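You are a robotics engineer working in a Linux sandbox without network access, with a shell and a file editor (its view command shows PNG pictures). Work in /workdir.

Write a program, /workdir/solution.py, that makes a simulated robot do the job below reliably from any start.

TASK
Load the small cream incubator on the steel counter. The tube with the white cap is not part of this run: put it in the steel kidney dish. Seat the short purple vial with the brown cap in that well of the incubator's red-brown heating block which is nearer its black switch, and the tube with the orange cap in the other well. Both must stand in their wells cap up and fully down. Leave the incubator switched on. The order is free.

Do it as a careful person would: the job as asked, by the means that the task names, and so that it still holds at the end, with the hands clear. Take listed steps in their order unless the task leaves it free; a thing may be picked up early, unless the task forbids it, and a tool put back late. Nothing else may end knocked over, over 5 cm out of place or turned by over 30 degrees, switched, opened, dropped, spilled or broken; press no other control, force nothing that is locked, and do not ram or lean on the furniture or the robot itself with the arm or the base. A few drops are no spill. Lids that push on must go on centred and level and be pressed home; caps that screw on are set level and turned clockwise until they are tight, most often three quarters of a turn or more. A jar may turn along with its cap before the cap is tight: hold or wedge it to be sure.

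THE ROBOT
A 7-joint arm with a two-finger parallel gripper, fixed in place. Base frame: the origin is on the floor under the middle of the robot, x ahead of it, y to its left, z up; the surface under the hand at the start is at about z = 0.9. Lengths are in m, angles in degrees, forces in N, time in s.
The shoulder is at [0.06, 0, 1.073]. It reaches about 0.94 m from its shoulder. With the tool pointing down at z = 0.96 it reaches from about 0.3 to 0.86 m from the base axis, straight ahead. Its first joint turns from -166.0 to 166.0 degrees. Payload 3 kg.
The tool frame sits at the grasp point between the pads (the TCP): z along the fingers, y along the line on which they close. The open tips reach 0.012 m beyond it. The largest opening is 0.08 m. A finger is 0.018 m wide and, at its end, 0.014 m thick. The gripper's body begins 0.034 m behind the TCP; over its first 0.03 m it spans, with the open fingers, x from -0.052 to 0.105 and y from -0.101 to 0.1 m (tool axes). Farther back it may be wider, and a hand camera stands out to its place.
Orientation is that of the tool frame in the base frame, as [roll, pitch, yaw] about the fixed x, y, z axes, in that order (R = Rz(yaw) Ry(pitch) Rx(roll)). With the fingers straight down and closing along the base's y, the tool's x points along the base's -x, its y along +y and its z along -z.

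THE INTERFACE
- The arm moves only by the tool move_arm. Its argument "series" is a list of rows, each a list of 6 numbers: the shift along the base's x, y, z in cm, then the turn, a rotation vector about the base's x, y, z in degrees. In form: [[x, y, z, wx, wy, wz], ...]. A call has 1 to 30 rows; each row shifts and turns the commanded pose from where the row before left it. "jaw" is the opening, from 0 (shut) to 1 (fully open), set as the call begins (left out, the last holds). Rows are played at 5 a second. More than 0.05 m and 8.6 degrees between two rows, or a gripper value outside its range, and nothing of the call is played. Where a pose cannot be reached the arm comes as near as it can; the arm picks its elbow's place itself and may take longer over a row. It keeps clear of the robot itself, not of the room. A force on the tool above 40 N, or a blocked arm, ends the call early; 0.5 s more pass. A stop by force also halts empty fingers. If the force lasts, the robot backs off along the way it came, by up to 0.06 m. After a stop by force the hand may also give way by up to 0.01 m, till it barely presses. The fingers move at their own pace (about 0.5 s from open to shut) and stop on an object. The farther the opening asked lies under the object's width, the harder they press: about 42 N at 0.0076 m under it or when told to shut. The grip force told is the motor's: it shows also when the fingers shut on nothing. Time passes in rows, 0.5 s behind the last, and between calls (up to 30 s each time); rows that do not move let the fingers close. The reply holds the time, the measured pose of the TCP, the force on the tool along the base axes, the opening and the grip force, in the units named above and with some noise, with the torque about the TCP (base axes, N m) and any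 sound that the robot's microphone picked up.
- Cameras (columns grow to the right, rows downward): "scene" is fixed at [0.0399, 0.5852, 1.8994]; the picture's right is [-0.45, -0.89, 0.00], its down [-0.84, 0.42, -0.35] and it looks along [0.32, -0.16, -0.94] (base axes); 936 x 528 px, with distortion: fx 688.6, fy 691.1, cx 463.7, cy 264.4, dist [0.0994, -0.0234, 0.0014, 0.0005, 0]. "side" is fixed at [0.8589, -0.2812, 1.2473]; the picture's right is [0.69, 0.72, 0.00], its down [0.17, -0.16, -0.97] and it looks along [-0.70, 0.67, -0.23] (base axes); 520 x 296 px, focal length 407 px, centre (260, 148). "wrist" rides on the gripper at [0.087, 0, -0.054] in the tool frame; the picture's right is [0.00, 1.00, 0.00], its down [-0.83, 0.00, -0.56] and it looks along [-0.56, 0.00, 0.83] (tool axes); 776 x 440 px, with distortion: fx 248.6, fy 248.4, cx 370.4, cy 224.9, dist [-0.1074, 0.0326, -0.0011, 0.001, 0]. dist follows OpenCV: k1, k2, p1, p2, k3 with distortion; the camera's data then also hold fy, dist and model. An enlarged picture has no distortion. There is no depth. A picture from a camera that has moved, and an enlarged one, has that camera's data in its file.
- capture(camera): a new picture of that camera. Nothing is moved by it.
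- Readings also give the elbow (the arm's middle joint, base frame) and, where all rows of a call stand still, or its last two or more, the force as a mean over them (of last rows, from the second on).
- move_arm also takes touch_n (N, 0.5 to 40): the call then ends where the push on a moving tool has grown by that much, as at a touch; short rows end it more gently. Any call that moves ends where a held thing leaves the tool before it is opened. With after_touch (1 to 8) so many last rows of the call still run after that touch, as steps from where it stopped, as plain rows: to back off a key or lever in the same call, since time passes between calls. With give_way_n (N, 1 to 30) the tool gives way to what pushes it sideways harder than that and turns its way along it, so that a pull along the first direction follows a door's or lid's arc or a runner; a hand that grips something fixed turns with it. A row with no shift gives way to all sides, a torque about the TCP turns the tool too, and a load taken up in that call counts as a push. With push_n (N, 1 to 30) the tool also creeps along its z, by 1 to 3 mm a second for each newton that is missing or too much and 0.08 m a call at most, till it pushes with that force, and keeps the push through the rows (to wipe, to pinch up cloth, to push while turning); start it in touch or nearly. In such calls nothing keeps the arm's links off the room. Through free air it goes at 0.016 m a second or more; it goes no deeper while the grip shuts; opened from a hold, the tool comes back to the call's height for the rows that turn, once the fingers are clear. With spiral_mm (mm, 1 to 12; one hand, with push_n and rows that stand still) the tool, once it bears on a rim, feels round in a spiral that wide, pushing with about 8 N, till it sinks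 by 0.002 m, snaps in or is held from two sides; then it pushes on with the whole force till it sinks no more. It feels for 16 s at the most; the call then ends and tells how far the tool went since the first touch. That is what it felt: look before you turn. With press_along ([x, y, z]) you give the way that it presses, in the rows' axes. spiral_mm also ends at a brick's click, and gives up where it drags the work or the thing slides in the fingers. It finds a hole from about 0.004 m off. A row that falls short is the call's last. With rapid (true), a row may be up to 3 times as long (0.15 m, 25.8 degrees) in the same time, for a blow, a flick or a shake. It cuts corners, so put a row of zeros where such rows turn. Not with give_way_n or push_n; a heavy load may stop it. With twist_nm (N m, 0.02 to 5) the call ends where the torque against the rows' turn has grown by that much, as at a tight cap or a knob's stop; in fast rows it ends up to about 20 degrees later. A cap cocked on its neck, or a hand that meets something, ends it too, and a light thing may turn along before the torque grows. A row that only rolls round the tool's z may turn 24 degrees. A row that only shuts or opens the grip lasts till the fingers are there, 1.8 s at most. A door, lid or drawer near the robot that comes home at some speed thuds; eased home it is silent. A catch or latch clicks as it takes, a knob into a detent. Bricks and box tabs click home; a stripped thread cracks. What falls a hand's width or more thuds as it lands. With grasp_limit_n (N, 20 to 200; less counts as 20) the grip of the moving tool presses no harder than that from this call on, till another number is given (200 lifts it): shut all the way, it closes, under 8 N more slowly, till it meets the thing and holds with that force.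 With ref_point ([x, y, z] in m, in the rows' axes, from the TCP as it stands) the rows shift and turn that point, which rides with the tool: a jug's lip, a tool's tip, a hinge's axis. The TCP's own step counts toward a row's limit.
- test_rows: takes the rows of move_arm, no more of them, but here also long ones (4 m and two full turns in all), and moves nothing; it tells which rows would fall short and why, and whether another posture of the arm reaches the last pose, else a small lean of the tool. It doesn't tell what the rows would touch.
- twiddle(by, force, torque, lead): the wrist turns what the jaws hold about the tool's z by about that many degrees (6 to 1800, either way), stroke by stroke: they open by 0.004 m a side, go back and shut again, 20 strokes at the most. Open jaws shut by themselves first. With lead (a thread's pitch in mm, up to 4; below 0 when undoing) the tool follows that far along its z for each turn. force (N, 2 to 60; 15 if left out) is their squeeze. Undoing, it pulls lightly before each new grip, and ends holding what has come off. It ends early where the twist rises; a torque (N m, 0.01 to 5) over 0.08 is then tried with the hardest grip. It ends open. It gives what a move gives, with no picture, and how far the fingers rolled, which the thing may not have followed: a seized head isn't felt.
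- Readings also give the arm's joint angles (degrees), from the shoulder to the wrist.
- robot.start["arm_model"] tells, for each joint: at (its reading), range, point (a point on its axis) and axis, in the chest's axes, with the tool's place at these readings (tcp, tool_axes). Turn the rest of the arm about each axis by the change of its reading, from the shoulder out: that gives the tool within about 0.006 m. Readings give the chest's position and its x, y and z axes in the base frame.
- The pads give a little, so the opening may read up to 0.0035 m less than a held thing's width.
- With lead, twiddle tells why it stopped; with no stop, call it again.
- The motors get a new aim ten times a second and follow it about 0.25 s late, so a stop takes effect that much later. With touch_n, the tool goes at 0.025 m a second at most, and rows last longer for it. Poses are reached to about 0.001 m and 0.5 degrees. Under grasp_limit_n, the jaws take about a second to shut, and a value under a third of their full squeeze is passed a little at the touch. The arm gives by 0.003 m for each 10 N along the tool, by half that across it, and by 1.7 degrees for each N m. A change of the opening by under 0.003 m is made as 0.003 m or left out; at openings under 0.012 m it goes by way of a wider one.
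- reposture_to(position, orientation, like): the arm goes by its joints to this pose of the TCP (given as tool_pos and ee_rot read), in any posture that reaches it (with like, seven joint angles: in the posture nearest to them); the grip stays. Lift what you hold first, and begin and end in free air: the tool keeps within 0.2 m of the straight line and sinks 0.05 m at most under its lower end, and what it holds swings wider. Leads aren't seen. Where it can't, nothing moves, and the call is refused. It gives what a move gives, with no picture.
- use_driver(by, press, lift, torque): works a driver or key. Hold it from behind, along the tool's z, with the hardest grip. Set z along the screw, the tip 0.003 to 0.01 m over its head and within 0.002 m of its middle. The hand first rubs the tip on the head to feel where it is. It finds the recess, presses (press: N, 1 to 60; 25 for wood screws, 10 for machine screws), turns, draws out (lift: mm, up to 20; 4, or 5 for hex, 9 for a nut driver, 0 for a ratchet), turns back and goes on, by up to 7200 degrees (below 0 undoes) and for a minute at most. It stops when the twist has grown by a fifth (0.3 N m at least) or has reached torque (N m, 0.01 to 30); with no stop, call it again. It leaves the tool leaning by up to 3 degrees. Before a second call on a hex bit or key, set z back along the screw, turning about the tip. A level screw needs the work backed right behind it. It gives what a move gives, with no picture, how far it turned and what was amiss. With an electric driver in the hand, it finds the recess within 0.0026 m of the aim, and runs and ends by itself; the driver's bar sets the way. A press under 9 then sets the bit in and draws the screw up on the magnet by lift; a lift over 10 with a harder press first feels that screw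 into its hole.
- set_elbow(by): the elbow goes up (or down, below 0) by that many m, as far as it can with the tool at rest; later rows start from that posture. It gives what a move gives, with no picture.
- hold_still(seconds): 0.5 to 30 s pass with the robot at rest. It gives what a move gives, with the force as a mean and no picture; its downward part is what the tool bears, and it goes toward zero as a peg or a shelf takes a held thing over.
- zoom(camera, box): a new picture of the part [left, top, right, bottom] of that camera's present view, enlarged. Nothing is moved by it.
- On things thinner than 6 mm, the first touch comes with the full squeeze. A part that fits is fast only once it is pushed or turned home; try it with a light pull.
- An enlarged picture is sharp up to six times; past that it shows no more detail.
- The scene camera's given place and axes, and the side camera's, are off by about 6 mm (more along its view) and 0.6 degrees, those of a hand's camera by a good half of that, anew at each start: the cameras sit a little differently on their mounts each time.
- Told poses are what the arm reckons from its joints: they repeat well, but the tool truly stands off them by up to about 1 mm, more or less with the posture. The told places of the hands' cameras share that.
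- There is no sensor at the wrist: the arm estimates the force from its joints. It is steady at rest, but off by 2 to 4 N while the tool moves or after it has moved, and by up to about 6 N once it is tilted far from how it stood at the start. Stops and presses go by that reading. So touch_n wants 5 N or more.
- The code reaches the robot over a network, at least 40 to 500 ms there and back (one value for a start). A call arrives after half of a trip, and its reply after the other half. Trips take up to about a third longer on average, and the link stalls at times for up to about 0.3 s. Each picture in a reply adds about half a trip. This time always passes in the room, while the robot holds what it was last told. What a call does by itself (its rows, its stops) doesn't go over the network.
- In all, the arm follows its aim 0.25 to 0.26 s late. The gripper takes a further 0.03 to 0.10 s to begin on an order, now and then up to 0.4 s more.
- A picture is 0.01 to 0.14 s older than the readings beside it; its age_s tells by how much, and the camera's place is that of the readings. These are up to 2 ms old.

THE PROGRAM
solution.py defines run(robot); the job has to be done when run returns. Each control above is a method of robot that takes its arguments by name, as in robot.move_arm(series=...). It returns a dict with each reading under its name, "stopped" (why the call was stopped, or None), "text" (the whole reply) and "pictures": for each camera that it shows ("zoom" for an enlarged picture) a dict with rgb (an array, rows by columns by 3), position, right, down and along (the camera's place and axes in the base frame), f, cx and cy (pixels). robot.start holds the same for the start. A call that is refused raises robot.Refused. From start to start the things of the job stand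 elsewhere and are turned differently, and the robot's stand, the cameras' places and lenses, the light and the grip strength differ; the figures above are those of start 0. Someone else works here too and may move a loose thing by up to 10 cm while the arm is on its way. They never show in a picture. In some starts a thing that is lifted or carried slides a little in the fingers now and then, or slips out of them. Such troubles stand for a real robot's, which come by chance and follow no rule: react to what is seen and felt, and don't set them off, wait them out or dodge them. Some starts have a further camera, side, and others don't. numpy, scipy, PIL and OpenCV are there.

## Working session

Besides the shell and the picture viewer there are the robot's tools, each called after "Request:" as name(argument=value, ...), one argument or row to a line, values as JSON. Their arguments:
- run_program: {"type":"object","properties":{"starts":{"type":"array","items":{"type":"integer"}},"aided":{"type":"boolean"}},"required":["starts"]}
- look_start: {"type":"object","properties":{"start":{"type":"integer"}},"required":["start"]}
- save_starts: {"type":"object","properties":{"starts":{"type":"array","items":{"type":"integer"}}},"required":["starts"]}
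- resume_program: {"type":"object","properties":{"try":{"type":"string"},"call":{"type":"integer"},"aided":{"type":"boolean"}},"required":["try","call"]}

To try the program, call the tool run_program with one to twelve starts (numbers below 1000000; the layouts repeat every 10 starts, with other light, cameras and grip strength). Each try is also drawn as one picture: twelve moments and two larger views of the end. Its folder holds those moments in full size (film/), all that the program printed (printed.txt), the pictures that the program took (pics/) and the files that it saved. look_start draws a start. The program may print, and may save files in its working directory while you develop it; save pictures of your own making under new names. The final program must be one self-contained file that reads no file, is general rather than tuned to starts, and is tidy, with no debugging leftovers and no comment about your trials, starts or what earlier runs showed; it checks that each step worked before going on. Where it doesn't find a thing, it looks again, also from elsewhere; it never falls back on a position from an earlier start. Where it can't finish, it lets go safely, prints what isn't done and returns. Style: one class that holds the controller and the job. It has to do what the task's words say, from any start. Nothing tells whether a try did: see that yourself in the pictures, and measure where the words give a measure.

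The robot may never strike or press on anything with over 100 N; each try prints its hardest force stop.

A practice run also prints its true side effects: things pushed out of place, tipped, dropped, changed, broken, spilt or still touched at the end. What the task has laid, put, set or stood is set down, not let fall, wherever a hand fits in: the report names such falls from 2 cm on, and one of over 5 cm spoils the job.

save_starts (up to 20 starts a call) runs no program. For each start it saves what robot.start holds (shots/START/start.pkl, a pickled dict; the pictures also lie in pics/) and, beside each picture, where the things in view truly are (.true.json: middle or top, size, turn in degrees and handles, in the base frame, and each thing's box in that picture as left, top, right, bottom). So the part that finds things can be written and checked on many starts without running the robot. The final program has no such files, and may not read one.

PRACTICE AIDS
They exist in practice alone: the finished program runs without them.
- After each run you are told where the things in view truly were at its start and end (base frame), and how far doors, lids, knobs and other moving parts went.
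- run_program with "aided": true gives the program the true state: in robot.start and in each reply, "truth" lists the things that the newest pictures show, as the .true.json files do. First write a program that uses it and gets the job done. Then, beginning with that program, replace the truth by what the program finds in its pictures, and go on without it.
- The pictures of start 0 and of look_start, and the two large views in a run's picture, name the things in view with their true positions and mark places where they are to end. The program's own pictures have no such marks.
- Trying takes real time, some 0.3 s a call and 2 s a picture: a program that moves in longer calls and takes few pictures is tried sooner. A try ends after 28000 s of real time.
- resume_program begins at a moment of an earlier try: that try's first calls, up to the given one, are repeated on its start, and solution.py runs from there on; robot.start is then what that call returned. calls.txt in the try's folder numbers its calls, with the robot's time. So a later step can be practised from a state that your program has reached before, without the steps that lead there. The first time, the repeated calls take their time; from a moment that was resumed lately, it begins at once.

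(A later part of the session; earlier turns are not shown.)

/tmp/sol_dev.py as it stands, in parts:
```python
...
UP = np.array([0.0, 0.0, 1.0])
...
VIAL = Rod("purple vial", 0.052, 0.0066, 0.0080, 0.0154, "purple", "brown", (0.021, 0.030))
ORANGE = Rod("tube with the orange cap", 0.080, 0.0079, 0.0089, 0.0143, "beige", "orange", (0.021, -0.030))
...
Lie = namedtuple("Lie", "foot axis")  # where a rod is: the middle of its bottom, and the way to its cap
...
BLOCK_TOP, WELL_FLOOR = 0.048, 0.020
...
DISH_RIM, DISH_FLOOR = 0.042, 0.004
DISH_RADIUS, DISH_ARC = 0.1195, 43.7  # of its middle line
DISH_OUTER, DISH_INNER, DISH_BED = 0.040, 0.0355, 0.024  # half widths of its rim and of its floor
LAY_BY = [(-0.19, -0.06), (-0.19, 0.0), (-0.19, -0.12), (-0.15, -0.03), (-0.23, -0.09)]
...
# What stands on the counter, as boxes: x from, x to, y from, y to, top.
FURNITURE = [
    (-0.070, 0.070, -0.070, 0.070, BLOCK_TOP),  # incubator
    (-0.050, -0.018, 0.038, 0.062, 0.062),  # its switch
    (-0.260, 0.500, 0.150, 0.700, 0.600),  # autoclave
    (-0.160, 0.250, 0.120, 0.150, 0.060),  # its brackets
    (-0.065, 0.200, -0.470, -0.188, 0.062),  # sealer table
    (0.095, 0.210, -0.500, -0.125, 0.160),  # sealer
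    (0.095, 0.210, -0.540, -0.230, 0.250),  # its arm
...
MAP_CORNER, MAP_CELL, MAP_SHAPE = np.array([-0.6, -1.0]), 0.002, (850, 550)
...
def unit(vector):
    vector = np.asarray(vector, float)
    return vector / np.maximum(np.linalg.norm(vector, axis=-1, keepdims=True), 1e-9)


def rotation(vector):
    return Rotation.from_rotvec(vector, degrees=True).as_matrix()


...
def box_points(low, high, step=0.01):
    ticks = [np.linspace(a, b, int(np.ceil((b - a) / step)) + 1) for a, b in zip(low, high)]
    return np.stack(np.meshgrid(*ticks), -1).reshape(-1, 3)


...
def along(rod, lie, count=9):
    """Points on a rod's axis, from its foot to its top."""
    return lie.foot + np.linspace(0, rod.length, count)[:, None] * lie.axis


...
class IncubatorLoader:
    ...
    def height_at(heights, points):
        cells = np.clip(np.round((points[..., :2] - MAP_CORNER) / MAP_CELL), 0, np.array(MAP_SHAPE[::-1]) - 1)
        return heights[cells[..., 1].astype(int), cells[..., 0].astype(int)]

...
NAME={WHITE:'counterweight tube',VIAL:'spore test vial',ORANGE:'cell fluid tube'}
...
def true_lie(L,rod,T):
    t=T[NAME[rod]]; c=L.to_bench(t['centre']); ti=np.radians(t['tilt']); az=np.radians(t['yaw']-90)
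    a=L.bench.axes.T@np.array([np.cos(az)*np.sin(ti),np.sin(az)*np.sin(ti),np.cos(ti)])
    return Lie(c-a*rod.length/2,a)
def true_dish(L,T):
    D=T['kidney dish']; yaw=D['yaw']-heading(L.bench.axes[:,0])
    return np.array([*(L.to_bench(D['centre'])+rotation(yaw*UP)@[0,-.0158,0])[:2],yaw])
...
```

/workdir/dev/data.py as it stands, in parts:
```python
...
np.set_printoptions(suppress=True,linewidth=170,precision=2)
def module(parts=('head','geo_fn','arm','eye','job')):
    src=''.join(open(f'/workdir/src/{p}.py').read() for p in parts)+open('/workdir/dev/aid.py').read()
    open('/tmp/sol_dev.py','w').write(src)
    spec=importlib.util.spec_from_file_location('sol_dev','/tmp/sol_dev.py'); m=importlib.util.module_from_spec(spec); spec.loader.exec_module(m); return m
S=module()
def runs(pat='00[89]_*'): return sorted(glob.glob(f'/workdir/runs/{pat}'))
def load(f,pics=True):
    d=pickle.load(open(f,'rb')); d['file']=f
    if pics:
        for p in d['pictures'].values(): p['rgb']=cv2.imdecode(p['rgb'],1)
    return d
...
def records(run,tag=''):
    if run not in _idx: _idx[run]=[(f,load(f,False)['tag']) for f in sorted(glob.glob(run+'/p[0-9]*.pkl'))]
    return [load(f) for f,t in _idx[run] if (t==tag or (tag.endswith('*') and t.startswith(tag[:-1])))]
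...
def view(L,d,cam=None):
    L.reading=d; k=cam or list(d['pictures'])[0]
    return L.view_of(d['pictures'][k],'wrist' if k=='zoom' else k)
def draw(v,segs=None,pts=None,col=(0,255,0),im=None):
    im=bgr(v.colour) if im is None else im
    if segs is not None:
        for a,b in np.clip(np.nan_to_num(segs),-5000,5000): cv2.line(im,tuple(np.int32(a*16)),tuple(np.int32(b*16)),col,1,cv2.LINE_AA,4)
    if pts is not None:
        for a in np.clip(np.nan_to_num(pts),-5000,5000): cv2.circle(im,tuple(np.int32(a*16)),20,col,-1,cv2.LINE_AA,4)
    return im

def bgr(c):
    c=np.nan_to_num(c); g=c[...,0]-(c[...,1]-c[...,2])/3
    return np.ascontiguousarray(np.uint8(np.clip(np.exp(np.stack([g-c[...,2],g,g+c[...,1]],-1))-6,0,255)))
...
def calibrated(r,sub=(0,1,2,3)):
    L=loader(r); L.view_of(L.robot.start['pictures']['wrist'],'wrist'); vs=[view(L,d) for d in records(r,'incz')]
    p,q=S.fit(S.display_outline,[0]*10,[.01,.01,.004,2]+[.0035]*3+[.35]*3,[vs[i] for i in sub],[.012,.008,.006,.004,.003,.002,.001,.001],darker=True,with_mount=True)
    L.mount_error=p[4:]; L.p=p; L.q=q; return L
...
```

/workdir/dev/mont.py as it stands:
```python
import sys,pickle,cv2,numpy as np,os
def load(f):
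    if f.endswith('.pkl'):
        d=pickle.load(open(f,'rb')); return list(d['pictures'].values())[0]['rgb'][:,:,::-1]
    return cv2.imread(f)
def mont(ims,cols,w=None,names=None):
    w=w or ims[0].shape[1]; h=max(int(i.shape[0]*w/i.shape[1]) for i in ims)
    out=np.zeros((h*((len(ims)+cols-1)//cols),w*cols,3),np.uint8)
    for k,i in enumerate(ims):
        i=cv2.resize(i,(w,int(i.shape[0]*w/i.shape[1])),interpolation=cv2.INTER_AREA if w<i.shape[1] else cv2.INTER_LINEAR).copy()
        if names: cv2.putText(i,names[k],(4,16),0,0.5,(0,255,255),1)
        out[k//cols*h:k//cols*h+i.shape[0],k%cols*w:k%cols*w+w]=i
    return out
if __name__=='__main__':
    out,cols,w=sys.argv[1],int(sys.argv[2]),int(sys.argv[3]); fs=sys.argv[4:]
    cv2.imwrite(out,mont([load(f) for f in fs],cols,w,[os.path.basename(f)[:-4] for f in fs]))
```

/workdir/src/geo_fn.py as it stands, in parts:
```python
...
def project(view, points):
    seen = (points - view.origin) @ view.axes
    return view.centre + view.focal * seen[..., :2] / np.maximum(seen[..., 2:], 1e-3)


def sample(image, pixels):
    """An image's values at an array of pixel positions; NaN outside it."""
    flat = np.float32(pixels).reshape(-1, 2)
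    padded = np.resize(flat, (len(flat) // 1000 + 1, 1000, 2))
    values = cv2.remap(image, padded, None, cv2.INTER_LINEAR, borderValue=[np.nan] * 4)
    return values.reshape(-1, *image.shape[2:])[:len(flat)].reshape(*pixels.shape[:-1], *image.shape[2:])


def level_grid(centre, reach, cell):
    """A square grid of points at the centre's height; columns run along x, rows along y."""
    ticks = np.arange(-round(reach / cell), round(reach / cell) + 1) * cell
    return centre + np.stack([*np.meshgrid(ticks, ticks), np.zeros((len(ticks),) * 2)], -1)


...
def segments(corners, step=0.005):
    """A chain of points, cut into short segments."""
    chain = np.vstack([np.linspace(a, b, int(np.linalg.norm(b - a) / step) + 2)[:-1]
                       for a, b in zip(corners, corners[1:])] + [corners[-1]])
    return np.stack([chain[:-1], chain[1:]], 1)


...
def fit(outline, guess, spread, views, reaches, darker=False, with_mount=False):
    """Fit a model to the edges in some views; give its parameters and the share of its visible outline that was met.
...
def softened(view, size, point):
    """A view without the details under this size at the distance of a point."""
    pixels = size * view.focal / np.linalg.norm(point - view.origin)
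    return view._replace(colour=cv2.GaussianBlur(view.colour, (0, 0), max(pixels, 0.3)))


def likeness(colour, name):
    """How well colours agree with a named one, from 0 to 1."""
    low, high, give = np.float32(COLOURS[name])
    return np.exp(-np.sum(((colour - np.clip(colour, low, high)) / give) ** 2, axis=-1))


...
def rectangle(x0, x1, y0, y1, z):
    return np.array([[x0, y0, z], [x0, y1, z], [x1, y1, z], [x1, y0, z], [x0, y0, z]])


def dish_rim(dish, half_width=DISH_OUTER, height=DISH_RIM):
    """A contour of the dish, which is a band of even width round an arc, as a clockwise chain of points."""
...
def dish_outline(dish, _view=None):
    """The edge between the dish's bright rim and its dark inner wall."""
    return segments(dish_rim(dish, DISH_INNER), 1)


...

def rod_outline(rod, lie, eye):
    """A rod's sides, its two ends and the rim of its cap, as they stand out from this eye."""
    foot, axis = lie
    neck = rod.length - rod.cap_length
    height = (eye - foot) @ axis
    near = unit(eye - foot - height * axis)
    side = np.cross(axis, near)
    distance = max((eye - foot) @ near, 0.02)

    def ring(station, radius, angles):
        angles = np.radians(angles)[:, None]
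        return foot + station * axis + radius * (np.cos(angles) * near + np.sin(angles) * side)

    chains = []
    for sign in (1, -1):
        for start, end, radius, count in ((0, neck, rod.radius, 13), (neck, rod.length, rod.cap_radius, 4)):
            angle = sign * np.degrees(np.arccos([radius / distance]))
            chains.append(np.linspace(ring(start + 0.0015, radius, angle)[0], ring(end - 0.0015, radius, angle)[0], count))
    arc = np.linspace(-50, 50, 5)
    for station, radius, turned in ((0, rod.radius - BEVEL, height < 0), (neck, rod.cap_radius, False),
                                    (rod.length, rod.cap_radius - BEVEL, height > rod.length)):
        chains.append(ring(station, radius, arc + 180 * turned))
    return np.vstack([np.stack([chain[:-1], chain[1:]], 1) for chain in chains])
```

```bash
cd /workdir && python - <<'E'
p='src/geo_fn.py'; s=open(p).read()
s=s.replace('''    """The edge between the dish's bright rim and its dark inner wall."""
    return segments(dish_rim(dish, DISH_INNER), 1)''','''    """The upper and the lower edge of the dish's inner wall, which is darker than its rim and its floor."""
    return np.vstack([segments(dish_rim(dish, DISH_INNER), 1), segments(dish_rim(dish, DISH_BED, DISH_FLOOR)[::-1], 1)])''')
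s=s.replace('''def rod_outline(''','''def rod_score(rod, lies, view):
    """How well the colours on and beside a rod in each of many lies agree with a view, from 0 to 1."""
    middles = lies.foot + rod.length / 2 * lies.axis
    ray = unit(middles - view.origin)
    side = unit(np.cross(lies.axis, ray))
    near = np.cross(lies.axis, side)
    onward = np.cross(ray, side)
    neck = rod.length - rod.cap_length

    def colours(points):
        return np.where(in_block(points)[..., None], np.nan, sample(view.colour, project(view, points)))

    def contrast(a, b):
        difference = np.sum(((a - b) * np.float32([1, 2, 2])) ** 2, axis=-1)
        return difference / (difference + 0.08 ** 2)

    def mean(values, unseen):
        seen = ~np.isnan(values)
        return (np.nansum(values, axis=0) + 0.01 * unseen) / (seen.sum(axis=0) + 0.01)

    stations = np.array([*(neck * np.array([0.09, 0.2, 0.35, 0.55, 0.75])), neck + 0.004, rod.length - 0.004])
    centres = lies.foot + stations[:, None, None] * lies.axis
    on = colours(centres + rod.radius * near)
    standing_out = mean(np.array([contrast(on, colours(centres + sign * (rod.radius + 0.005) * side)) for sign in (1, -1)]), 0.5)
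    body = likeness(on[:5], rod.body)
    labelled = np.maximum(body[2:], 0.6 * likeness(on[2:5], "white"))
    cap = likeness(on[5:], rod.cap)
    overhang = 0.005 + rod.cap_radius * np.abs(np.sum(ray * lies.axis, axis=-1, keepdims=True))
    ends = [contrast(on[0], colours(lies.foot - overhang * onward)),
            contrast(on[-1], colours(lies.foot + rod.length * lies.axis + overhang * onward))]
    parts = [mean(body[:2] * standing_out[:2], 0.5), mean(labelled * standing_out[2:5], 0.3),
             mean(cap * standing_out[5:], 0.2), 0.2 + 0.8 * mean(np.array(ends), 0.5)]
    return np.sqrt(np.prod(parts, axis=0))


def in_block(points):
    return (points[..., 2] < BLOCK_TOP) & np.all(np.abs(points[..., :2]) < 0.069, axis=-1)


def fit_rod(rod, lie, view, spread, axes=np.eye(3)):
    """Fit a rod to the edges in a view by shifts along and turns about these axes; give its lie and the share met."""
    def moved(parameters):
        axis = rotation(axes @ parameters[3:]) @ lie.axis
        return Lie(lie.foot + rod.length / 2 * (lie.axis - axis) + axes @ parameters[:3], axis)

    in_sight = ~in_block(rod_outline(rod, lie, view.origin).mean(1) + 0.001 * UP)
    parameters, met = fit(lambda p, _: rod_outline(rod, moved(p), view.origin)[in_sight], np.zeros(6), spread, [view],
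                          (0.005, 0.004, 0.003, 0.002, 0.0015, 0.001))
    return moved(parameters), met


def rod_outline(''')
open(p,'w').write(s)
p='src/head.py'; s=open(p).read()
s=s.replace("0.040, 0.0355, 0.024 ","0.040, 0.0355, 0.026 ")
open(p,'w').write(s)
E
cat > src/find.py <<'E'
    # ---------------------------------------------------------------- finding things

    def support_map(self):
        """The height of the surface that would bear a rod whose axis lay over each place."""
        heights = np.zeros(MAP_SHAPE, np.float32)
        outlines = [(rectangle(x0 - 0.002, x1 + 0.002, y0 - 0.002, y1 + 0.002, 0), top) for x0, x1, y0, y1, top in SURFACES]
        outlines += [(rectangle(x - 0.002, x + 0.002, y - 0.002, y + 0.002, 0), WELL_FLOOR) for x, y in (VIAL.well, ORANGE.well)]
        if self.dish is not None:
            outlines += [(dish_rim(self.dish, width), top) for width, top in (
                (DISH_OUTER + 0.002, DISH_RIM), (DISH_INNER - 0.007, DISH_RIM / 2), (DISH_BED - 0.003, DISH_FLOOR))]
        for points, top in outlines:
            cv2.fillPoly(heights, [np.int32(np.round((points[:, :2] - MAP_CORNER) / MAP_CELL))], top)
        return heights

    def resting_lies(self, rod, centre, reach):
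        """The ways in which a rod can lie, lean or stand within this reach of a point."""
        heights = self.support_map()
        places = level_grid(centre * [1, 1, 0], reach, 0.004).reshape(-1, 3)
        stations = np.linspace(-0.5, 0.5, 9) * rod.length
        floor = places + self.height_at(heights, places)[:, None] * UP
        feet, axes = [floor, floor + rod.length * UP], [np.tile(UP, (len(places), 1)), np.tile(-UP, (len(places), 1))]
        for pitch in np.radians(np.arange(-60, 61, 12)):
            for yaw in np.radians(np.arange(0, 360, 12)):
                axis = np.array([np.cos(yaw) * np.cos(pitch), np.sin(yaw) * np.cos(pitch), np.sin(pitch)])
                needed = self.height_at(heights, places + stations[:, None, None] * axis) - stations[:, None] * axis[2]
                stable = np.abs(needed[:4].max(0) - needed[5:].max(0)) < 0.08 * rod.length
                lift = needed.max(0)[stable] + rod.radius * np.cos(pitch) + 0.0005
                feet.append(places[stable] + lift[:, None] * UP - rod.length / 2 * axis)
                axes.append(np.tile(axis, (stable.sum(), 1)))
        return Lie(np.float32(np.vstack(feet)), np.float32(np.vstack(axes)))

    def candidates(self, rod, view, centre, reach):
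        """The likeliest few lies of a rod near a point, each fitted to the view: (score, lie)."""
        soft = softened(view, 0.001, centre)
        lies = self.resting_lies(rod, centre, reach)
        pixels = project(soft, lies.foot + 0.003 * lies.axis)
        lies = Lie(*(part[~np.isnan(sample(soft.colour[..., 0].copy(), pixels))] for part in lies))
        odd = (np.abs(lies.axis[:, 2]) > 0.1) & (lies.axis[:, 2] < 0.99)
        scores = rod_score(rod, lies, soft) * np.where(odd, 0.8, 1)
        found = []
        while len(found) < 4 and len(scores) and scores.max() > 0.1:
            best = scores.argmax()
            lie = Lie(np.float64(lies.foot[best]), unit(lies.axis[best]))
            if odd[best]:
                spread = [0.004, 0.004, 0.003, 8, 8, 8]
            else:
                tilt = 5 if in_block(lie.foot + 0.005 * UP) else 0.5
                spread = [0.004, 0.004, 0.0004, tilt, tilt, 8]
            fitted, met = fit_rod(rod, lie, view, spread)
            colour = rod_score(rod, Lie(fitted.foot[None], fitted.axis[None]), soft)[0]
            found.append((np.sqrt(colour) * met * (0.8 if odd[best] else 1), fitted, colour, met))
            scores[(np.linalg.norm(lies.foot - lie.foot, axis=1) < 0.012) & (lies.axis @ lie.axis > 0.95) & (odd == odd[best])] = 0
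        return sorted(found, key=lambda entry: -entry[0])

E
python - <<'E'
p='/workdir/src/head.py'; s=open(p).read()
s=s.replace('''FURNITURE = [
    (-0.070, 0.070, -0.070, 0.070, BLOCK_TOP),  # incubator
    (-0.050, -0.018, 0.038, 0.062, 0.062),  # its switch
''','''SURFACES = [
    (-0.070, 0.070, -0.070, 0.070, BLOCK_TOP),  # incubator
    (-0.050, -0.018, 0.038, 0.062, 0.060),  # its switch
    (-0.065, 0.200, -0.470, -0.188, 0.062),  # sealer table
]
FURNITURE = SURFACES + [
''').replace('''    (-0.160, 0.250, 0.120, 0.150, 0.060),  # its brackets
    (-0.065, 0.200, -0.470, -0.188, 0.062),  # sealer table
''','''    (-0.160, 0.250, 0.120, 0.150, 0.060),  # its brackets
''')
open(p,'w').write(s)
E
sed -i "s/('head','geo_fn','arm','eye','job')/('head','geo_fn','arm','eye','find','job')/; s#'/tmp/sol_dev.py'#f'/tmp/sol_dev{os.getpid()}.py'#g" dev/data.py
cat > dev/t3.py <<'E'
from data import *
import time,warnings; warnings.simplefilter('ignore')
def err(rod,l,t):
    a=S.along(rod,l,2); b=S.along(rod,t,2); e=np.linalg.norm(a-b,axis=1).max(); f=np.linalg.norm(a-b[::-1],axis=1).max()
    return f'{1000*min(e,f):5.1f}{"r" if f<e else " "}'
for r in runs()[int(sys.argv[1])::2]:
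    L=calibrated(r)
    for rod in S.RODS:
        for tag in ('findz ','spot '):
            ds=records(r,tag+S.NAME[rod])
            for d in (ds if len(ds)<4 else ds[:2]+ds[-2:]):
                v=view(L,d); T=d['truth']; L.dish=S.true_dish(L,T); t=S.true_lie(L,rod,T); t0=time.time()
                c=L.candidates(rod,v,S.along(rod,t).mean(0)+[.011,-.007,0],.05)
                print(r[-2:],d['file'][-7:-4],rod.cap[:3],tag[:4],f'z{t.foot[2]*1000:3.0f} t{np.degrees(np.arccos(abs(t.axis[2]))):3.0f}',' | '.join(f'{s:.2f} c{col:.2f} m{m:.2f} e{err(rod,l,t)}' for s,l,col,m in c[:2]),f'{time.time()-t0:.1f}s')
E
python dev/t3.py 0 > /tmp/o1 2>&1 & python dev/t3.py 1; wait; cat /tmp/o1
```

```text
20 014 whi find z 56 t 90 0.78 c0.83 m0.86 e  0.8  | 0.35 c0.75 m0.41 e 77.6  0.3s
20 021 whi find z 12 t 90 0.85 c0.94 m0.88 e  0.8  | 0.58 c0.92 m0.60 e 29.7r 0.3s
20 015 whi spot z 56 t 90 0.83 c0.77 m0.94 e  1.2  | 0.63 c0.67 m0.77 e  7.0  0.3s
20 025 bro find z  0 t  0 0.34 c0.27 m0.65 e  0.5  | 0.08 c0.12 m0.24 e 53.0r 0.3s
20 030 bro find z 20 t  0 0.42 c0.38 m0.69 e 63.4  | 0.32 c0.17 m0.78 e  3.3  0.3s
20 026 bro spot z  0 t  0 0.74 c0.79 m0.83 e  0.9  | 0.30 c0.31 m0.54 e 46.8r 0.3s
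20 032 ora find z  8 t 90 0.81 c0.92 m0.84 e  0.9  | 0.81 c0.92 m0.84 e  0.9  0.4s
20 037 ora find z 20 t  0 0.67 c0.69 m0.81 e  3.9  | 0.60 c0.78 m0.68 e 28.2  0.4s
20 033 ora spot z  8 t 90 0.78 c0.93 m0.81 e  1.5  | 0.39 c0.82 m0.44 e 73.9  0.3s
22 014 whi find z 56 t 90 0.85 c0.82 m0.93 e  1.2  | 0.85 c0.82 m0.93 e  1.2  0.4s
22 021 whi find z 12 t 90 0.93 c0.91 m0.98 e  1.6  | 0.47 c0.62 m0.60 e 12.3  0.4s
22 015 whi spot z 56 t 90 0.83 c0.77 m0.94 e  1.1  | 0.43 c0.64 m0.53 e 16.4  0.4s
22 025 bro find z  0 t  0 0.35 c0.27 m0.67 e  2.0  | 0.05 c0.16 m0.12 e 53.5r 0.3s
22 030 bro find z 20 t  0 0.47 c0.32 m0.83 e  1.7  | 0.14 c0.13 m0.37 e 57.6  0.3s
22 026 bro spot z  0 t  0 0.53 c0.59 m0.69 e  1.6  | 0.22 c0.49 m0.32 e 11.8  0.3s
22 032 ora find z  8 t 90 0.80 c0.92 m0.83 e  1.1  | 0.80 c0.92 m0.83 e  1.1  0.3s
22 038 ora find z  8 t 90 0.75 c0.77 m0.86 e  2.2r | 0.30 c0.60 m0.38 e  8.4r 0.3s
22 059 ora find z  8 t 90 0.77 c0.77 m0.88 e  1.1r | 0.75 c0.77 m0.86 e  1.1r 0.3s
22 061 ora find z  8 t 90 0.77 c0.77 m0.88 e  1.1r | 0.71 c0.77 m0.81 e  1.2r 0.3s
22 033 ora spot z  8 t 90 0.57 c0.37 m0.93 e  2.4r | 0.57 c0.37 m0.93 e  2.4r 0.3s
22 034 ora spot z  8 t 90 0.60 c0.69 m0.72 e  0.9r | 0.32 c0.30 m0.58 e 44.0  0.3s
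22 047 ora spot z  8 t 90 0.55 c0.68 m0.67 e  2.2r | 0.25 c0.29 m0.45 e 15.1r 0.3s
22 052 ora spot z  8 t 90 0.67 c0.72 m0.80 e  1.2r | 0.67 c0.72 m0.79 e  1.2r 0.3s
24 014 whi find z 56 t 90 0.75 c0.84 m0.81 e  1.7  | 0.29 c0.83 m0.31 e 77.5  0.3s
24 023 whi find z 12 t 90 0.48 c0.82 m0.53 e 74.6  | 0.40 c0.81 m0.44 e 79.7  0.3s
24 015 whi spot z 56 t 90 0.35 c0.74 m0.40 e 15.1r | 0.21 c0.63 m0.27 e 63.9r 0.3s
24 016 whi spot z 56 t 90 0.42 c0.59 m0.54 e  4.3r | 0.24 c0.38 m0.38 e 20.8r 0.3s
24 017 whi spot z 56 t 90 0.27 c0.72 m0.32 e 10.2r | 0.23 c0.45 m0.34 e 10.5r 0.3s
24 027 bro find z  0 t  0 0.51 c0.60 m0.66 e  1.5  | 0.17 c0.13 m0.58 e 57.8r 0.3s
24 030 bro find z  0 t  0 0.40 c0.39 m0.65 e  1.3  | 0.09 c0.22 m0.19 e 52.1r 0.3s
24 035 bro find z 20 t  0 0.60 c0.48 m0.87 e  3.9  | 0.13 c0.13 m0.35 e 65.0  0.3s
24 028 bro spot z  0 t  0 0.88 c0.98 m0.89 e  1.7  | 0.43 c0.49 m0.61 e 46.1r 0.3s
24 031 bro spot z  0 t  0 0.84 c0.98 m0.84 e  1.6  | 0.38 c0.62 m0.48 e 46.2r 0.3s
24 037 ora find z  8 t 90 0.87 c0.91 m0.91 e  2.0  | 0.85 c0.91 m0.89 e  2.0  0.3s
24 042 ora find z 20 t  0 0.67 c0.69 m0.81 e  2.7  | 0.61 c0.80 m0.68 e 27.9  0.3s
24 038 ora spot z  8 t 90 0.77 c0.92 m0.80 e  2.0  | 0.75 c0.92 m0.78 e  2.0  0.3s
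26 014 whi find z 56 t 90 0.86 c0.83 m0.94 e  0.6  | 0.28 c0.69 m0.34 e 79.0  0.3s
26 021 whi find z 12 t 90 0.85 c0.95 m0.87 e  0.8  | 0.59 c0.70 m0.70 e 14.6r 0.4s
26 015 whi spot z 56 t 90 0.82 c0.76 m0.93 e  0.7  | 0.21 c0.53 m0.29 e 29.0  0.3s
26 025 bro find z  0 t  0 0.32 c0.28 m0.60 e  0.7  | 0.06 c0.07 m0.23 e 54.2r 0.3s
26 029 bro find z  7 t 90 0.67 c0.80 m0.76 e  3.0  | 0.61 c0.65 m0.76 e  0.9  0.3s
26 061 bro find z  7 t 90 0.78 c0.83 m0.86 e  0.9r | 0.07 c0.13 m0.19 e 80.8r 0.3s
26 067 bro find z  7 t 90 0.80 c0.93 m0.83 e  0.4  | 0.28 c0.85 m0.38 e 42.5  0.3s
26 026 bro spot z  0 t  0 0.74 c0.81 m0.82 e  1.0  | 0.26 c0.37 m0.43 e 46.8r 0.3s
26 030 bro spot z  7 t 90 0.15 c0.30 m0.27 e 17.9r | 0.02 c0.13 m0.07 e 71.7  0.3s
26 062 bro spot z  7 t 90 0.65 c0.81 m0.73 e  1.4r | 0.29 c0.30 m0.54 e 33.7  0.5s
26 068 bro spot z  7 t 90 0.81 c0.98 m0.82 e  0.3  | 0.27 c0.96 m0.28 e  5.5  0.3s
26 071 ora find z  8 t 90 0.86 c0.94 m0.89 e  0.7  | 0.86 c0.94 m0.89 e  0.7  0.4s
26 075 ora find z  8 t 90 0.79 c0.78 m0.89 e  0.7  | 0.29 c0.49 m0.42 e 23.1  0.4s
26 100 ora find z  8 t 90 0.89 c0.94 m0.92 e  0.8  | 0.22 c0.71 m0.26 e 78.0  0.3s
26 105 ora find z  8 t 90 0.88 c0.94 m0.91 e  0.4  | 0.28 c0.74 m0.33 e 78.3  0.5s
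26 072 ora spot z  8 t 90 0.81 c0.92 m0.84 e  1.1  | 0.36 c0.49 m0.51 e  4.8  0.3s
26 076 ora spot z  8 t 90 0.73 c0.90 m0.77 e  0.8  | 0.73 c0.90 m0.77 e  0.8  0.3s
26 101 ora spot z  8 t 90 0.75 c0.91 m0.78 e  0.8  | 0.15 c0.36 m0.25 e 74.5r 0.3s
26 106 ora spot z  8 t 90 0.75 c0.91 m0.78 e  0.6  | 0.73 c0.91 m0.76 e  0.6  0.3s
28 014 whi find z 56 t 90 0.79 c0.84 m0.87 e  1.3  | 0.36 c0.82 m0.40 e 78.6  0.3s
28 021 whi find z 12 t 90 0.94 c0.94 m0.97 e  1.0  | 0.72 c0.86 m0.78 e 14.5r 0.3s
28 015 whi spot z 56 t 90 0.81 c0.76 m0.93 e  1.8  | 0.27 c0.62 m0.35 e 25.7  0.3s
28 025 bro find z  0 t  0 0.88 c0.98 m0.89 e  0.6  | 0.53 c0.72 m0.62 e 46.3r 0.3s
28 028 bro find z  0 t  0 0.81 c0.98 m0.82 e  0.5  | 0.46 c0.79 m0.52 e 47.3r 0.3s
28 036 bro find z  0 t  0 0.36 c0.27 m0.69 e  0.8  | 0.09 c0.19 m0.21 e 52.0r 0.3s
28 041 bro find z 20 t  0 0.48 c0.28 m0.92 e  3.7  | 0.10 c0.04 m0.51 e 55.8  0.3s
28 026 bro spot z  0 t  0 0.79 c0.98 m0.79 e  1.0  | 0.35 c0.52 m0.48 e 46.6r 0.3s
28 029 bro spot z  0 t  0 0.88 c0.98 m0.88 e  1.2  | 0.40 c0.50 m0.57 e 46.6r 0.3s
28 033 bro spot z  0 t  0 0.87 c0.98 m0.88 e  0.7  | 0.50 c0.67 m0.61 e 46.6r 0.3s
28 037 bro spot z  0 t  0 0.84 c0.98 m0.85 e  0.5  | 0.41 c0.69 m0.50 e 46.7r 0.3s
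28 043 ora find z  8 t 90 0.86 c0.92 m0.90 e  1.0  | 0.36 c0.86 m0.39 e  6.1  0.3s
28 049 ora find z  8 t 90 0.77 c0.73 m0.90 e  1.2r | 0.32 c0.77 m0.37 e 78.8r 0.3s
28 063 ora find z  8 t 90 0.94 c0.93 m0.97 e  1.7  | 0.77 c0.92 m0.80 e  4.1  0.3s
28 069 ora find z 20 t  0 0.73 c0.69 m0.89 e  2.0  | 0.59 c0.80 m0.66 e 28.1  0.3s
28 044 ora spot z  8 t 90 0.76 c0.93 m0.79 e  1.9  | 0.42 c0.79 m0.47 e 74.0  0.3s
28 050 ora spot z  8 t 90 0.68 c0.75 m0.78 e  1.2r | 0.15 c0.32 m0.27 e 75.1  0.3s
28 055 ora spot z  8 t 90 0.74 c0.73 m0.87 e  1.7r | 0.34 c0.63 m0.43 e  9.0r 0.3s
28 064 ora spot z  8 t 90 0.85 c0.92 m0.88 e  1.9  | 0.85 c0.92 m0.88 e  1.9  0.3s
t9 014 whi find z 56 t 90 0.75 c0.87 m0.80 e  1.3  | 0.72 c0.88 m0.77 e  1.3  0.3s
t9 021 whi find z 12 t 90 0.95 c0.96 m0.98 e  1.4  | 0.51 c0.92 m0.53 e 93.4r 0.3s
t9 015 whi spot z 56 t 90 0.80 c0.78 m0.90 e  1.5  | 0.80 c0.78 m0.90 e  1.5  0.3s
t9 025 bro find z  0 t  0 0.54 c0.66 m0.67 e  0.9  | 0.09 c0.23 m0.20 e 51.7r 0.3s
t9 030 bro find z 20 t  0 0.52 c0.49 m0.74 e  3.1  | 0.34 c0.40 m0.54 e 28.8  0.4s
t9 026 bro spot z  0 t  0 0.86 c0.98 m0.87 e  0.7  | 0.32 c0.53 m0.44 e 46.6r 0.5s
t9 032 ora find z  8 t 90 0.88 c0.92 m0.92 e  0.5  | 0.88 c0.92 m0.92 e  0.5  0.3s
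t9 036 ora find z  8 t 90 0.84 c0.92 m0.87 e  0.3  | 0.05 c0.02 m0.35 e 15.3  0.3s
t9 041 ora find z 20 t  0 0.68 c0.70 m0.82 e  5.9  | 0.51 c0.84 m0.55 e 30.3  0.3s
t9 033 ora spot z  8 t 90 0.82 c0.92 m0.86 e  1.3  | 0.43 c0.82 m0.48 e 73.9  0.3s
t9 037 ora spot z  8 t 90 0.84 c0.93 m0.87 e  0.5  | 0.82 c0.93 m0.85 e  0.5  0.4s
21 014 whi find z 56 t 90 0.90 c0.83 m0.99 e  0.7  | 0.39 c0.86 m0.43 e  7.0  0.4s
21 021 whi find z 12 t 90 0.97 c0.96 m0.99 e  0.5  | 0.36 c0.85 m0.39 e 17.6r 0.3s
21 015 whi spot z 56 t 90 0.87 c0.78 m0.98 e  0.5  | 0.87 c0.78 m0.98 e  0.5  0.3s
21 025 bro find z  0 t  0 0.35 c0.38 m0.56 e  1.7  | 0.23 c0.13 m0.78 e 60.6r 0.3s
21 030 bro find z 20 t  0 0.38 c0.30 m0.69 e  3.3  | 0.18 c0.13 m0.48 e 66.4  0.3s
21 026 bro spot z  0 t  0 0.65 c0.81 m0.72 e  2.1  | 0.27 c0.38 m0.44 e 47.1r 0.3s
21 032 ora find z  8 t 90 0.77 c0.90 m0.81 e  0.8  | 0.77 c0.90 m0.81 e  0.7  0.3s
21 037 ora find z 20 t  0 0.71 c0.69 m0.85 e  2.4  | 0.38 c0.64 m0.47 e 28.5  0.3s
21 033 ora spot z  8 t 90 0.87 c0.92 m0.91 e  1.1  | 0.43 c0.60 m0.55 e  4.1  0.3s
23 014 whi find z 56 t 90 0.88 c0.83 m0.97 e  1.1  | 0.32 c0.86 m0.35 e 77.9  0.3s
23 019 whi find z  8 t 90 0.74 c0.69 m0.89 e  0.9r | 0.30 c0.69 m0.36 e 75.8  0.3s
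23 029 whi find z  8 t 90 0.67 c0.70 m0.80 e  1.2r | 0.36 c0.62 m0.45 e 76.1  0.3s
23 031 whi find z  8 t 90 0.66 c0.70 m0.79 e  1.3r | 0.28 c0.50 m0.40 e 79.5  0.3s
23 015 whi spot z 56 t 90 0.86 c0.76 m0.98 e  2.2  | 0.19 c0.73 m0.22 e 39.0  0.3s
23 035 bro find z  0 t  0 0.39 c0.42 m0.60 e  1.3  | 0.06 c0.17 m0.14 e 55.4r 0.3s
23 040 bro find z 20 t  0 0.43 c0.30 m0.78 e  3.4  | 0.19 c0.13 m0.51 e 57.4  0.3s
23 036 bro spot z  0 t  0 0.78 c0.81 m0.87 e  1.8  | 0.30 c0.34 m0.52 e 47.2r 0.3s
23 042 ora find z  8 t 90 0.76 c0.92 m0.79 e  0.7  | 0.74 c0.92 m0.77 e  0.7  0.3s
23 047 ora find z 20 t  0 0.76 c0.69 m0.92 e  3.4  | 0.54 c0.77 m0.61 e 28.4  0.3s
23 043 ora spot z  8 t 90 0.70 c0.93 m0.73 e  1.8  | 0.37 c0.83 m0.41 e 73.9  0.3s
25 014 whi find z 56 t 90 0.76 c0.84 m0.83 e  1.4  | 0.37 c0.76 m0.43 e 78.5  0.3s
25 022 whi find z 12 t 90 0.93 c0.95 m0.95 e  1.1  | 0.42 c0.96 m0.43 e 93.2r 0.3s
25 015 whi spot z 56 t 90 0.65 c0.89 m0.69 e  6.8  | 0.36 c0.78 m0.41 e 17.1  0.3s
25 016 whi spot z 56 t 90 0.81 c0.82 m0.90 e  1.3  | 0.81 c0.82 m0.90 e  1.3  0.3s
25 026 bro find z  0 t  0 0.58 c0.68 m0.70 e  1.5  | 0.10 c0.23 m0.21 e 52.2r 0.3s
25 031 bro find z 20 t  0 0.39 c0.32 m0.69 e  2.4  | 0.17 c0.11 m0.53 e 57.1  0.3s
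25 027 bro spot z  0 t  0 0.82 c0.98 m0.83 e  1.2  | 0.37 c0.79 m0.42 e 47.8r 0.4s
25 033 ora find z  8 t 90 0.78 c0.92 m0.82 e  0.5  | 0.78 c0.92 m0.82 e  0.5  0.3s
25 048 ora find z 20 t  0 0.76 c0.69 m0.92 e  4.8  | 0.45 c0.77 m0.52 e 28.7  0.3s
25 034 ora spot z  8 t 90 0.81 c0.92 m0.84 e  1.1  | 0.35 c0.86 m0.38 e 74.3  0.3s
27 014 whi find z 56 t 90 0.82 c0.82 m0.91 e  0.8  | 0.28 c0.72 m0.33 e 78.4  0.3s
27 021 whi find z 12 t 90 0.89 c0.94 m0.92 e  1.1  | 0.38 c0.81 m0.43 e 18.4r 0.4s
27 015 whi spot z 56 t 90 0.85 c0.81 m0.94 e  1.3  | 0.44 c0.81 m0.48 e  6.4  0.4s
27 025 bro find z  0 t  0 0.54 c0.69 m0.65 e  1.1  | 0.09 c0.22 m0.20 e 52.5r 0.3s
27 030 bro find z 20 t  0 0.34 c0.28 m0.63 e  3.1  | 0.17 c0.13 m0.48 e 67.5  0.3s
27 026 bro spot z  0 t  0 0.80 c0.98 m0.81 e  0.8  | 0.38 c0.70 m0.45 e 47.1r 0.3s
27 032 ora find z  8 t 90 0.89 c0.92 m0.92 e  0.6  | 0.87 c0.92 m0.90 e  0.5  0.3s
27 037 ora find z 20 t  0 0.68 c0.69 m0.81 e  5.0  | 0.55 c0.80 m0.61 e 28.4  0.3s
27 033 ora spot z  8 t 90 0.80 c0.92 m0.83 e  1.0  | 0.36 c0.82 m0.40 e 73.8  0.4s
```

```bash
cd /workdir && cat > dev/m5.py <<'E'
from data import *
import warnings; warnings.simplefilter('ignore')
ims=[];names=[]
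for n,k,rod in (('24',15,S.WHITE),('24',16,S.WHITE),('24',17,S.WHITE),('24',23,S.WHITE),('25',15,S.WHITE),('20',30,S.VIAL),('26',30,S.VIAL),('26',29,S.VIAL),('22',33,S.ORANGE)):
    r=f'/workdir/runs/009_start{n}'; L=calibrated(r); d=load(f'{r}/p{k:03d}.pkl'); v=view(L,d); T=d['truth']; L.dish=S.true_dish(L,T); t=S.true_lie(L,rod,T)
    c=L.candidates(rod,v,S.along(rod,t).mean(0),.05)
    im=draw(v,S.project(v,S.rod_outline(rod,t,v.origin)),col=(255,0,0))
    ims.append(draw(v,S.project(v,S.rod_outline(rod,c[0][1],v.origin)),im=im)); names.append(f'{n} {k}')
cv2.imwrite('v/a.png',mont(ims,3,620,names))
E
python dev/m5.py
```

```text
(no output)
```

View /workdir/v/a.png

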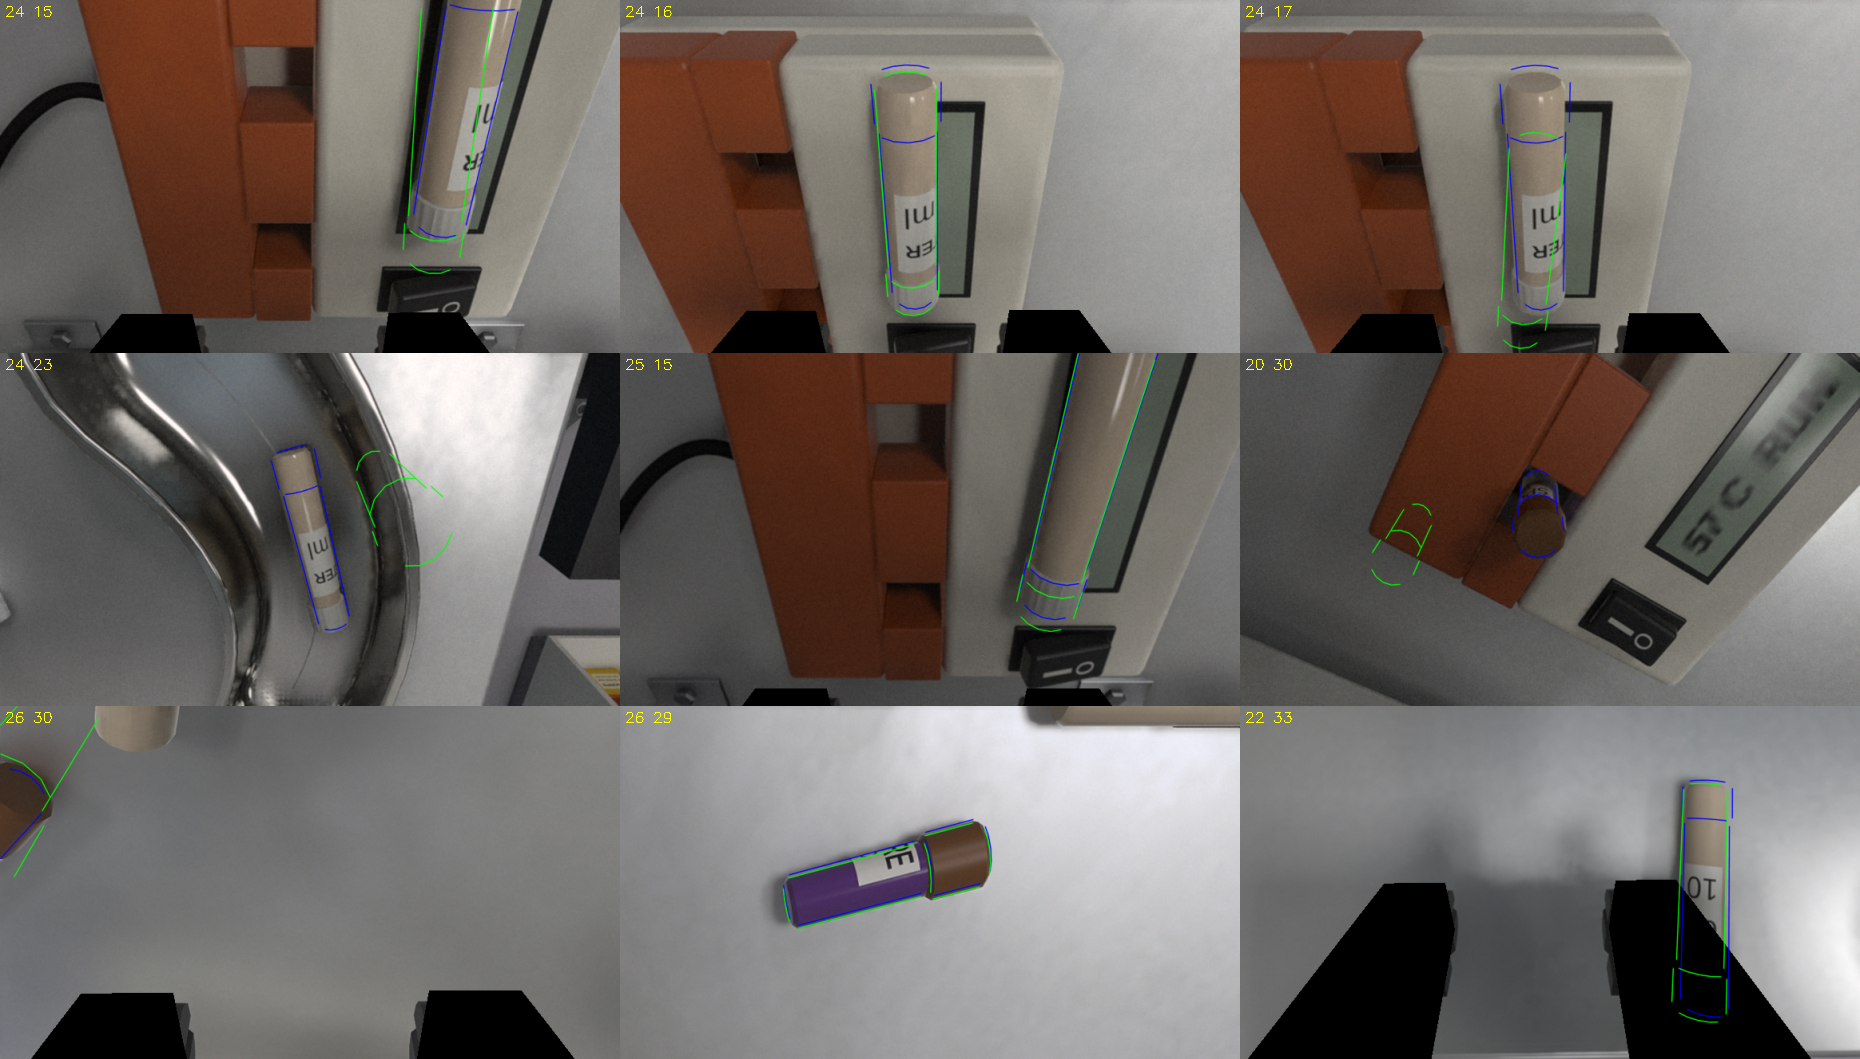

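```bash
cd /workdir && cat > dev/m6.py <<'E'
from data import *
import warnings; warnings.simplefilter('ignore')
def med(v,P): return np.nanmedian(S.sample(v.colour,S.project(v,P)).reshape(-1,3),0)
ims=[];names=[]
for r in runs():
    L=calibrated(r); out=[]
    for d in records(r,'incz')[:3]: out.append(med(view(L,d),S.box_points((-.066,-.06,.048),(-.052,.06,.048),.002)))
    print(r[-2:],L.tints['wrist'][1:],*[o.round(3) for o in out])
for n,k in (('24',15),('24',17),('24',23),('25',15),('20',30),('22',33),('23',19),('21',14)):
    r=f'/workdir/runs/009_start{n}'; L=calibrated(r); d=load(f'{r}/p{k:03d}.pkl'); v=view(L,d)
    c=cv2.GaussianBlur(v.colour,(0,0),2)
    ims+=[bgr(v.colour),np.uint8(np.clip(np.nan_to_num(np.dstack([0*c[...,0]+.1,c[...,2],c[...,1]])/.25*200+30),0,255)),cv2.cvtColor(np.uint8(255*np.nan_to_num(S.likeness(c,'beige'))),8)]
cv2.imwrite('v/a.png',mont(ims,6,320))
E
python dev/m6.py
```

```text
t9 [-0.02  0.  ] [4.92 0.02 0.07] [4.81 0.02 0.07] [4.9  0.02 0.07]
20 [-0.01 -0.03] [4.93 0.02 0.07] [4.9  0.02 0.07] [4.78 0.02 0.07]
21 [-0.02  0.01] [5.1  0.02 0.06] [4.89 0.02 0.06] [4.85 0.02 0.07]
22 [-0.01 -0.01] [5.05 0.02 0.05] [4.75 0.03 0.06] [4.81 0.02 0.06]
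23 [ 0.02 -0.02] [5.01 0.02 0.07] [4.91 0.02 0.07] [4.76 0.03 0.08]
24 [-0.02  0.01] [5.03 0.03 0.07] [4.96 0.03 0.07] [5.01 0.03 0.07]
25 [-0.04  0.03] [4.86 0.03 0.06] [4.89 0.03 0.06] [4.73 0.03 0.07]
26 [-0.1   0.01] [5.18 0.02 0.05] [5.08 0.02 0.05] [4.88 0.02 0.06]
27 [-0.13 -0.07] [5.08 0.02 0.05] [4.98 0.02 0.05] [4.91 0.02 0.06]
28 [0.02 0.03] [5.07 0.02 0.05] [5.06 0.02 0.06] [4.92 0.02 0.06]
```

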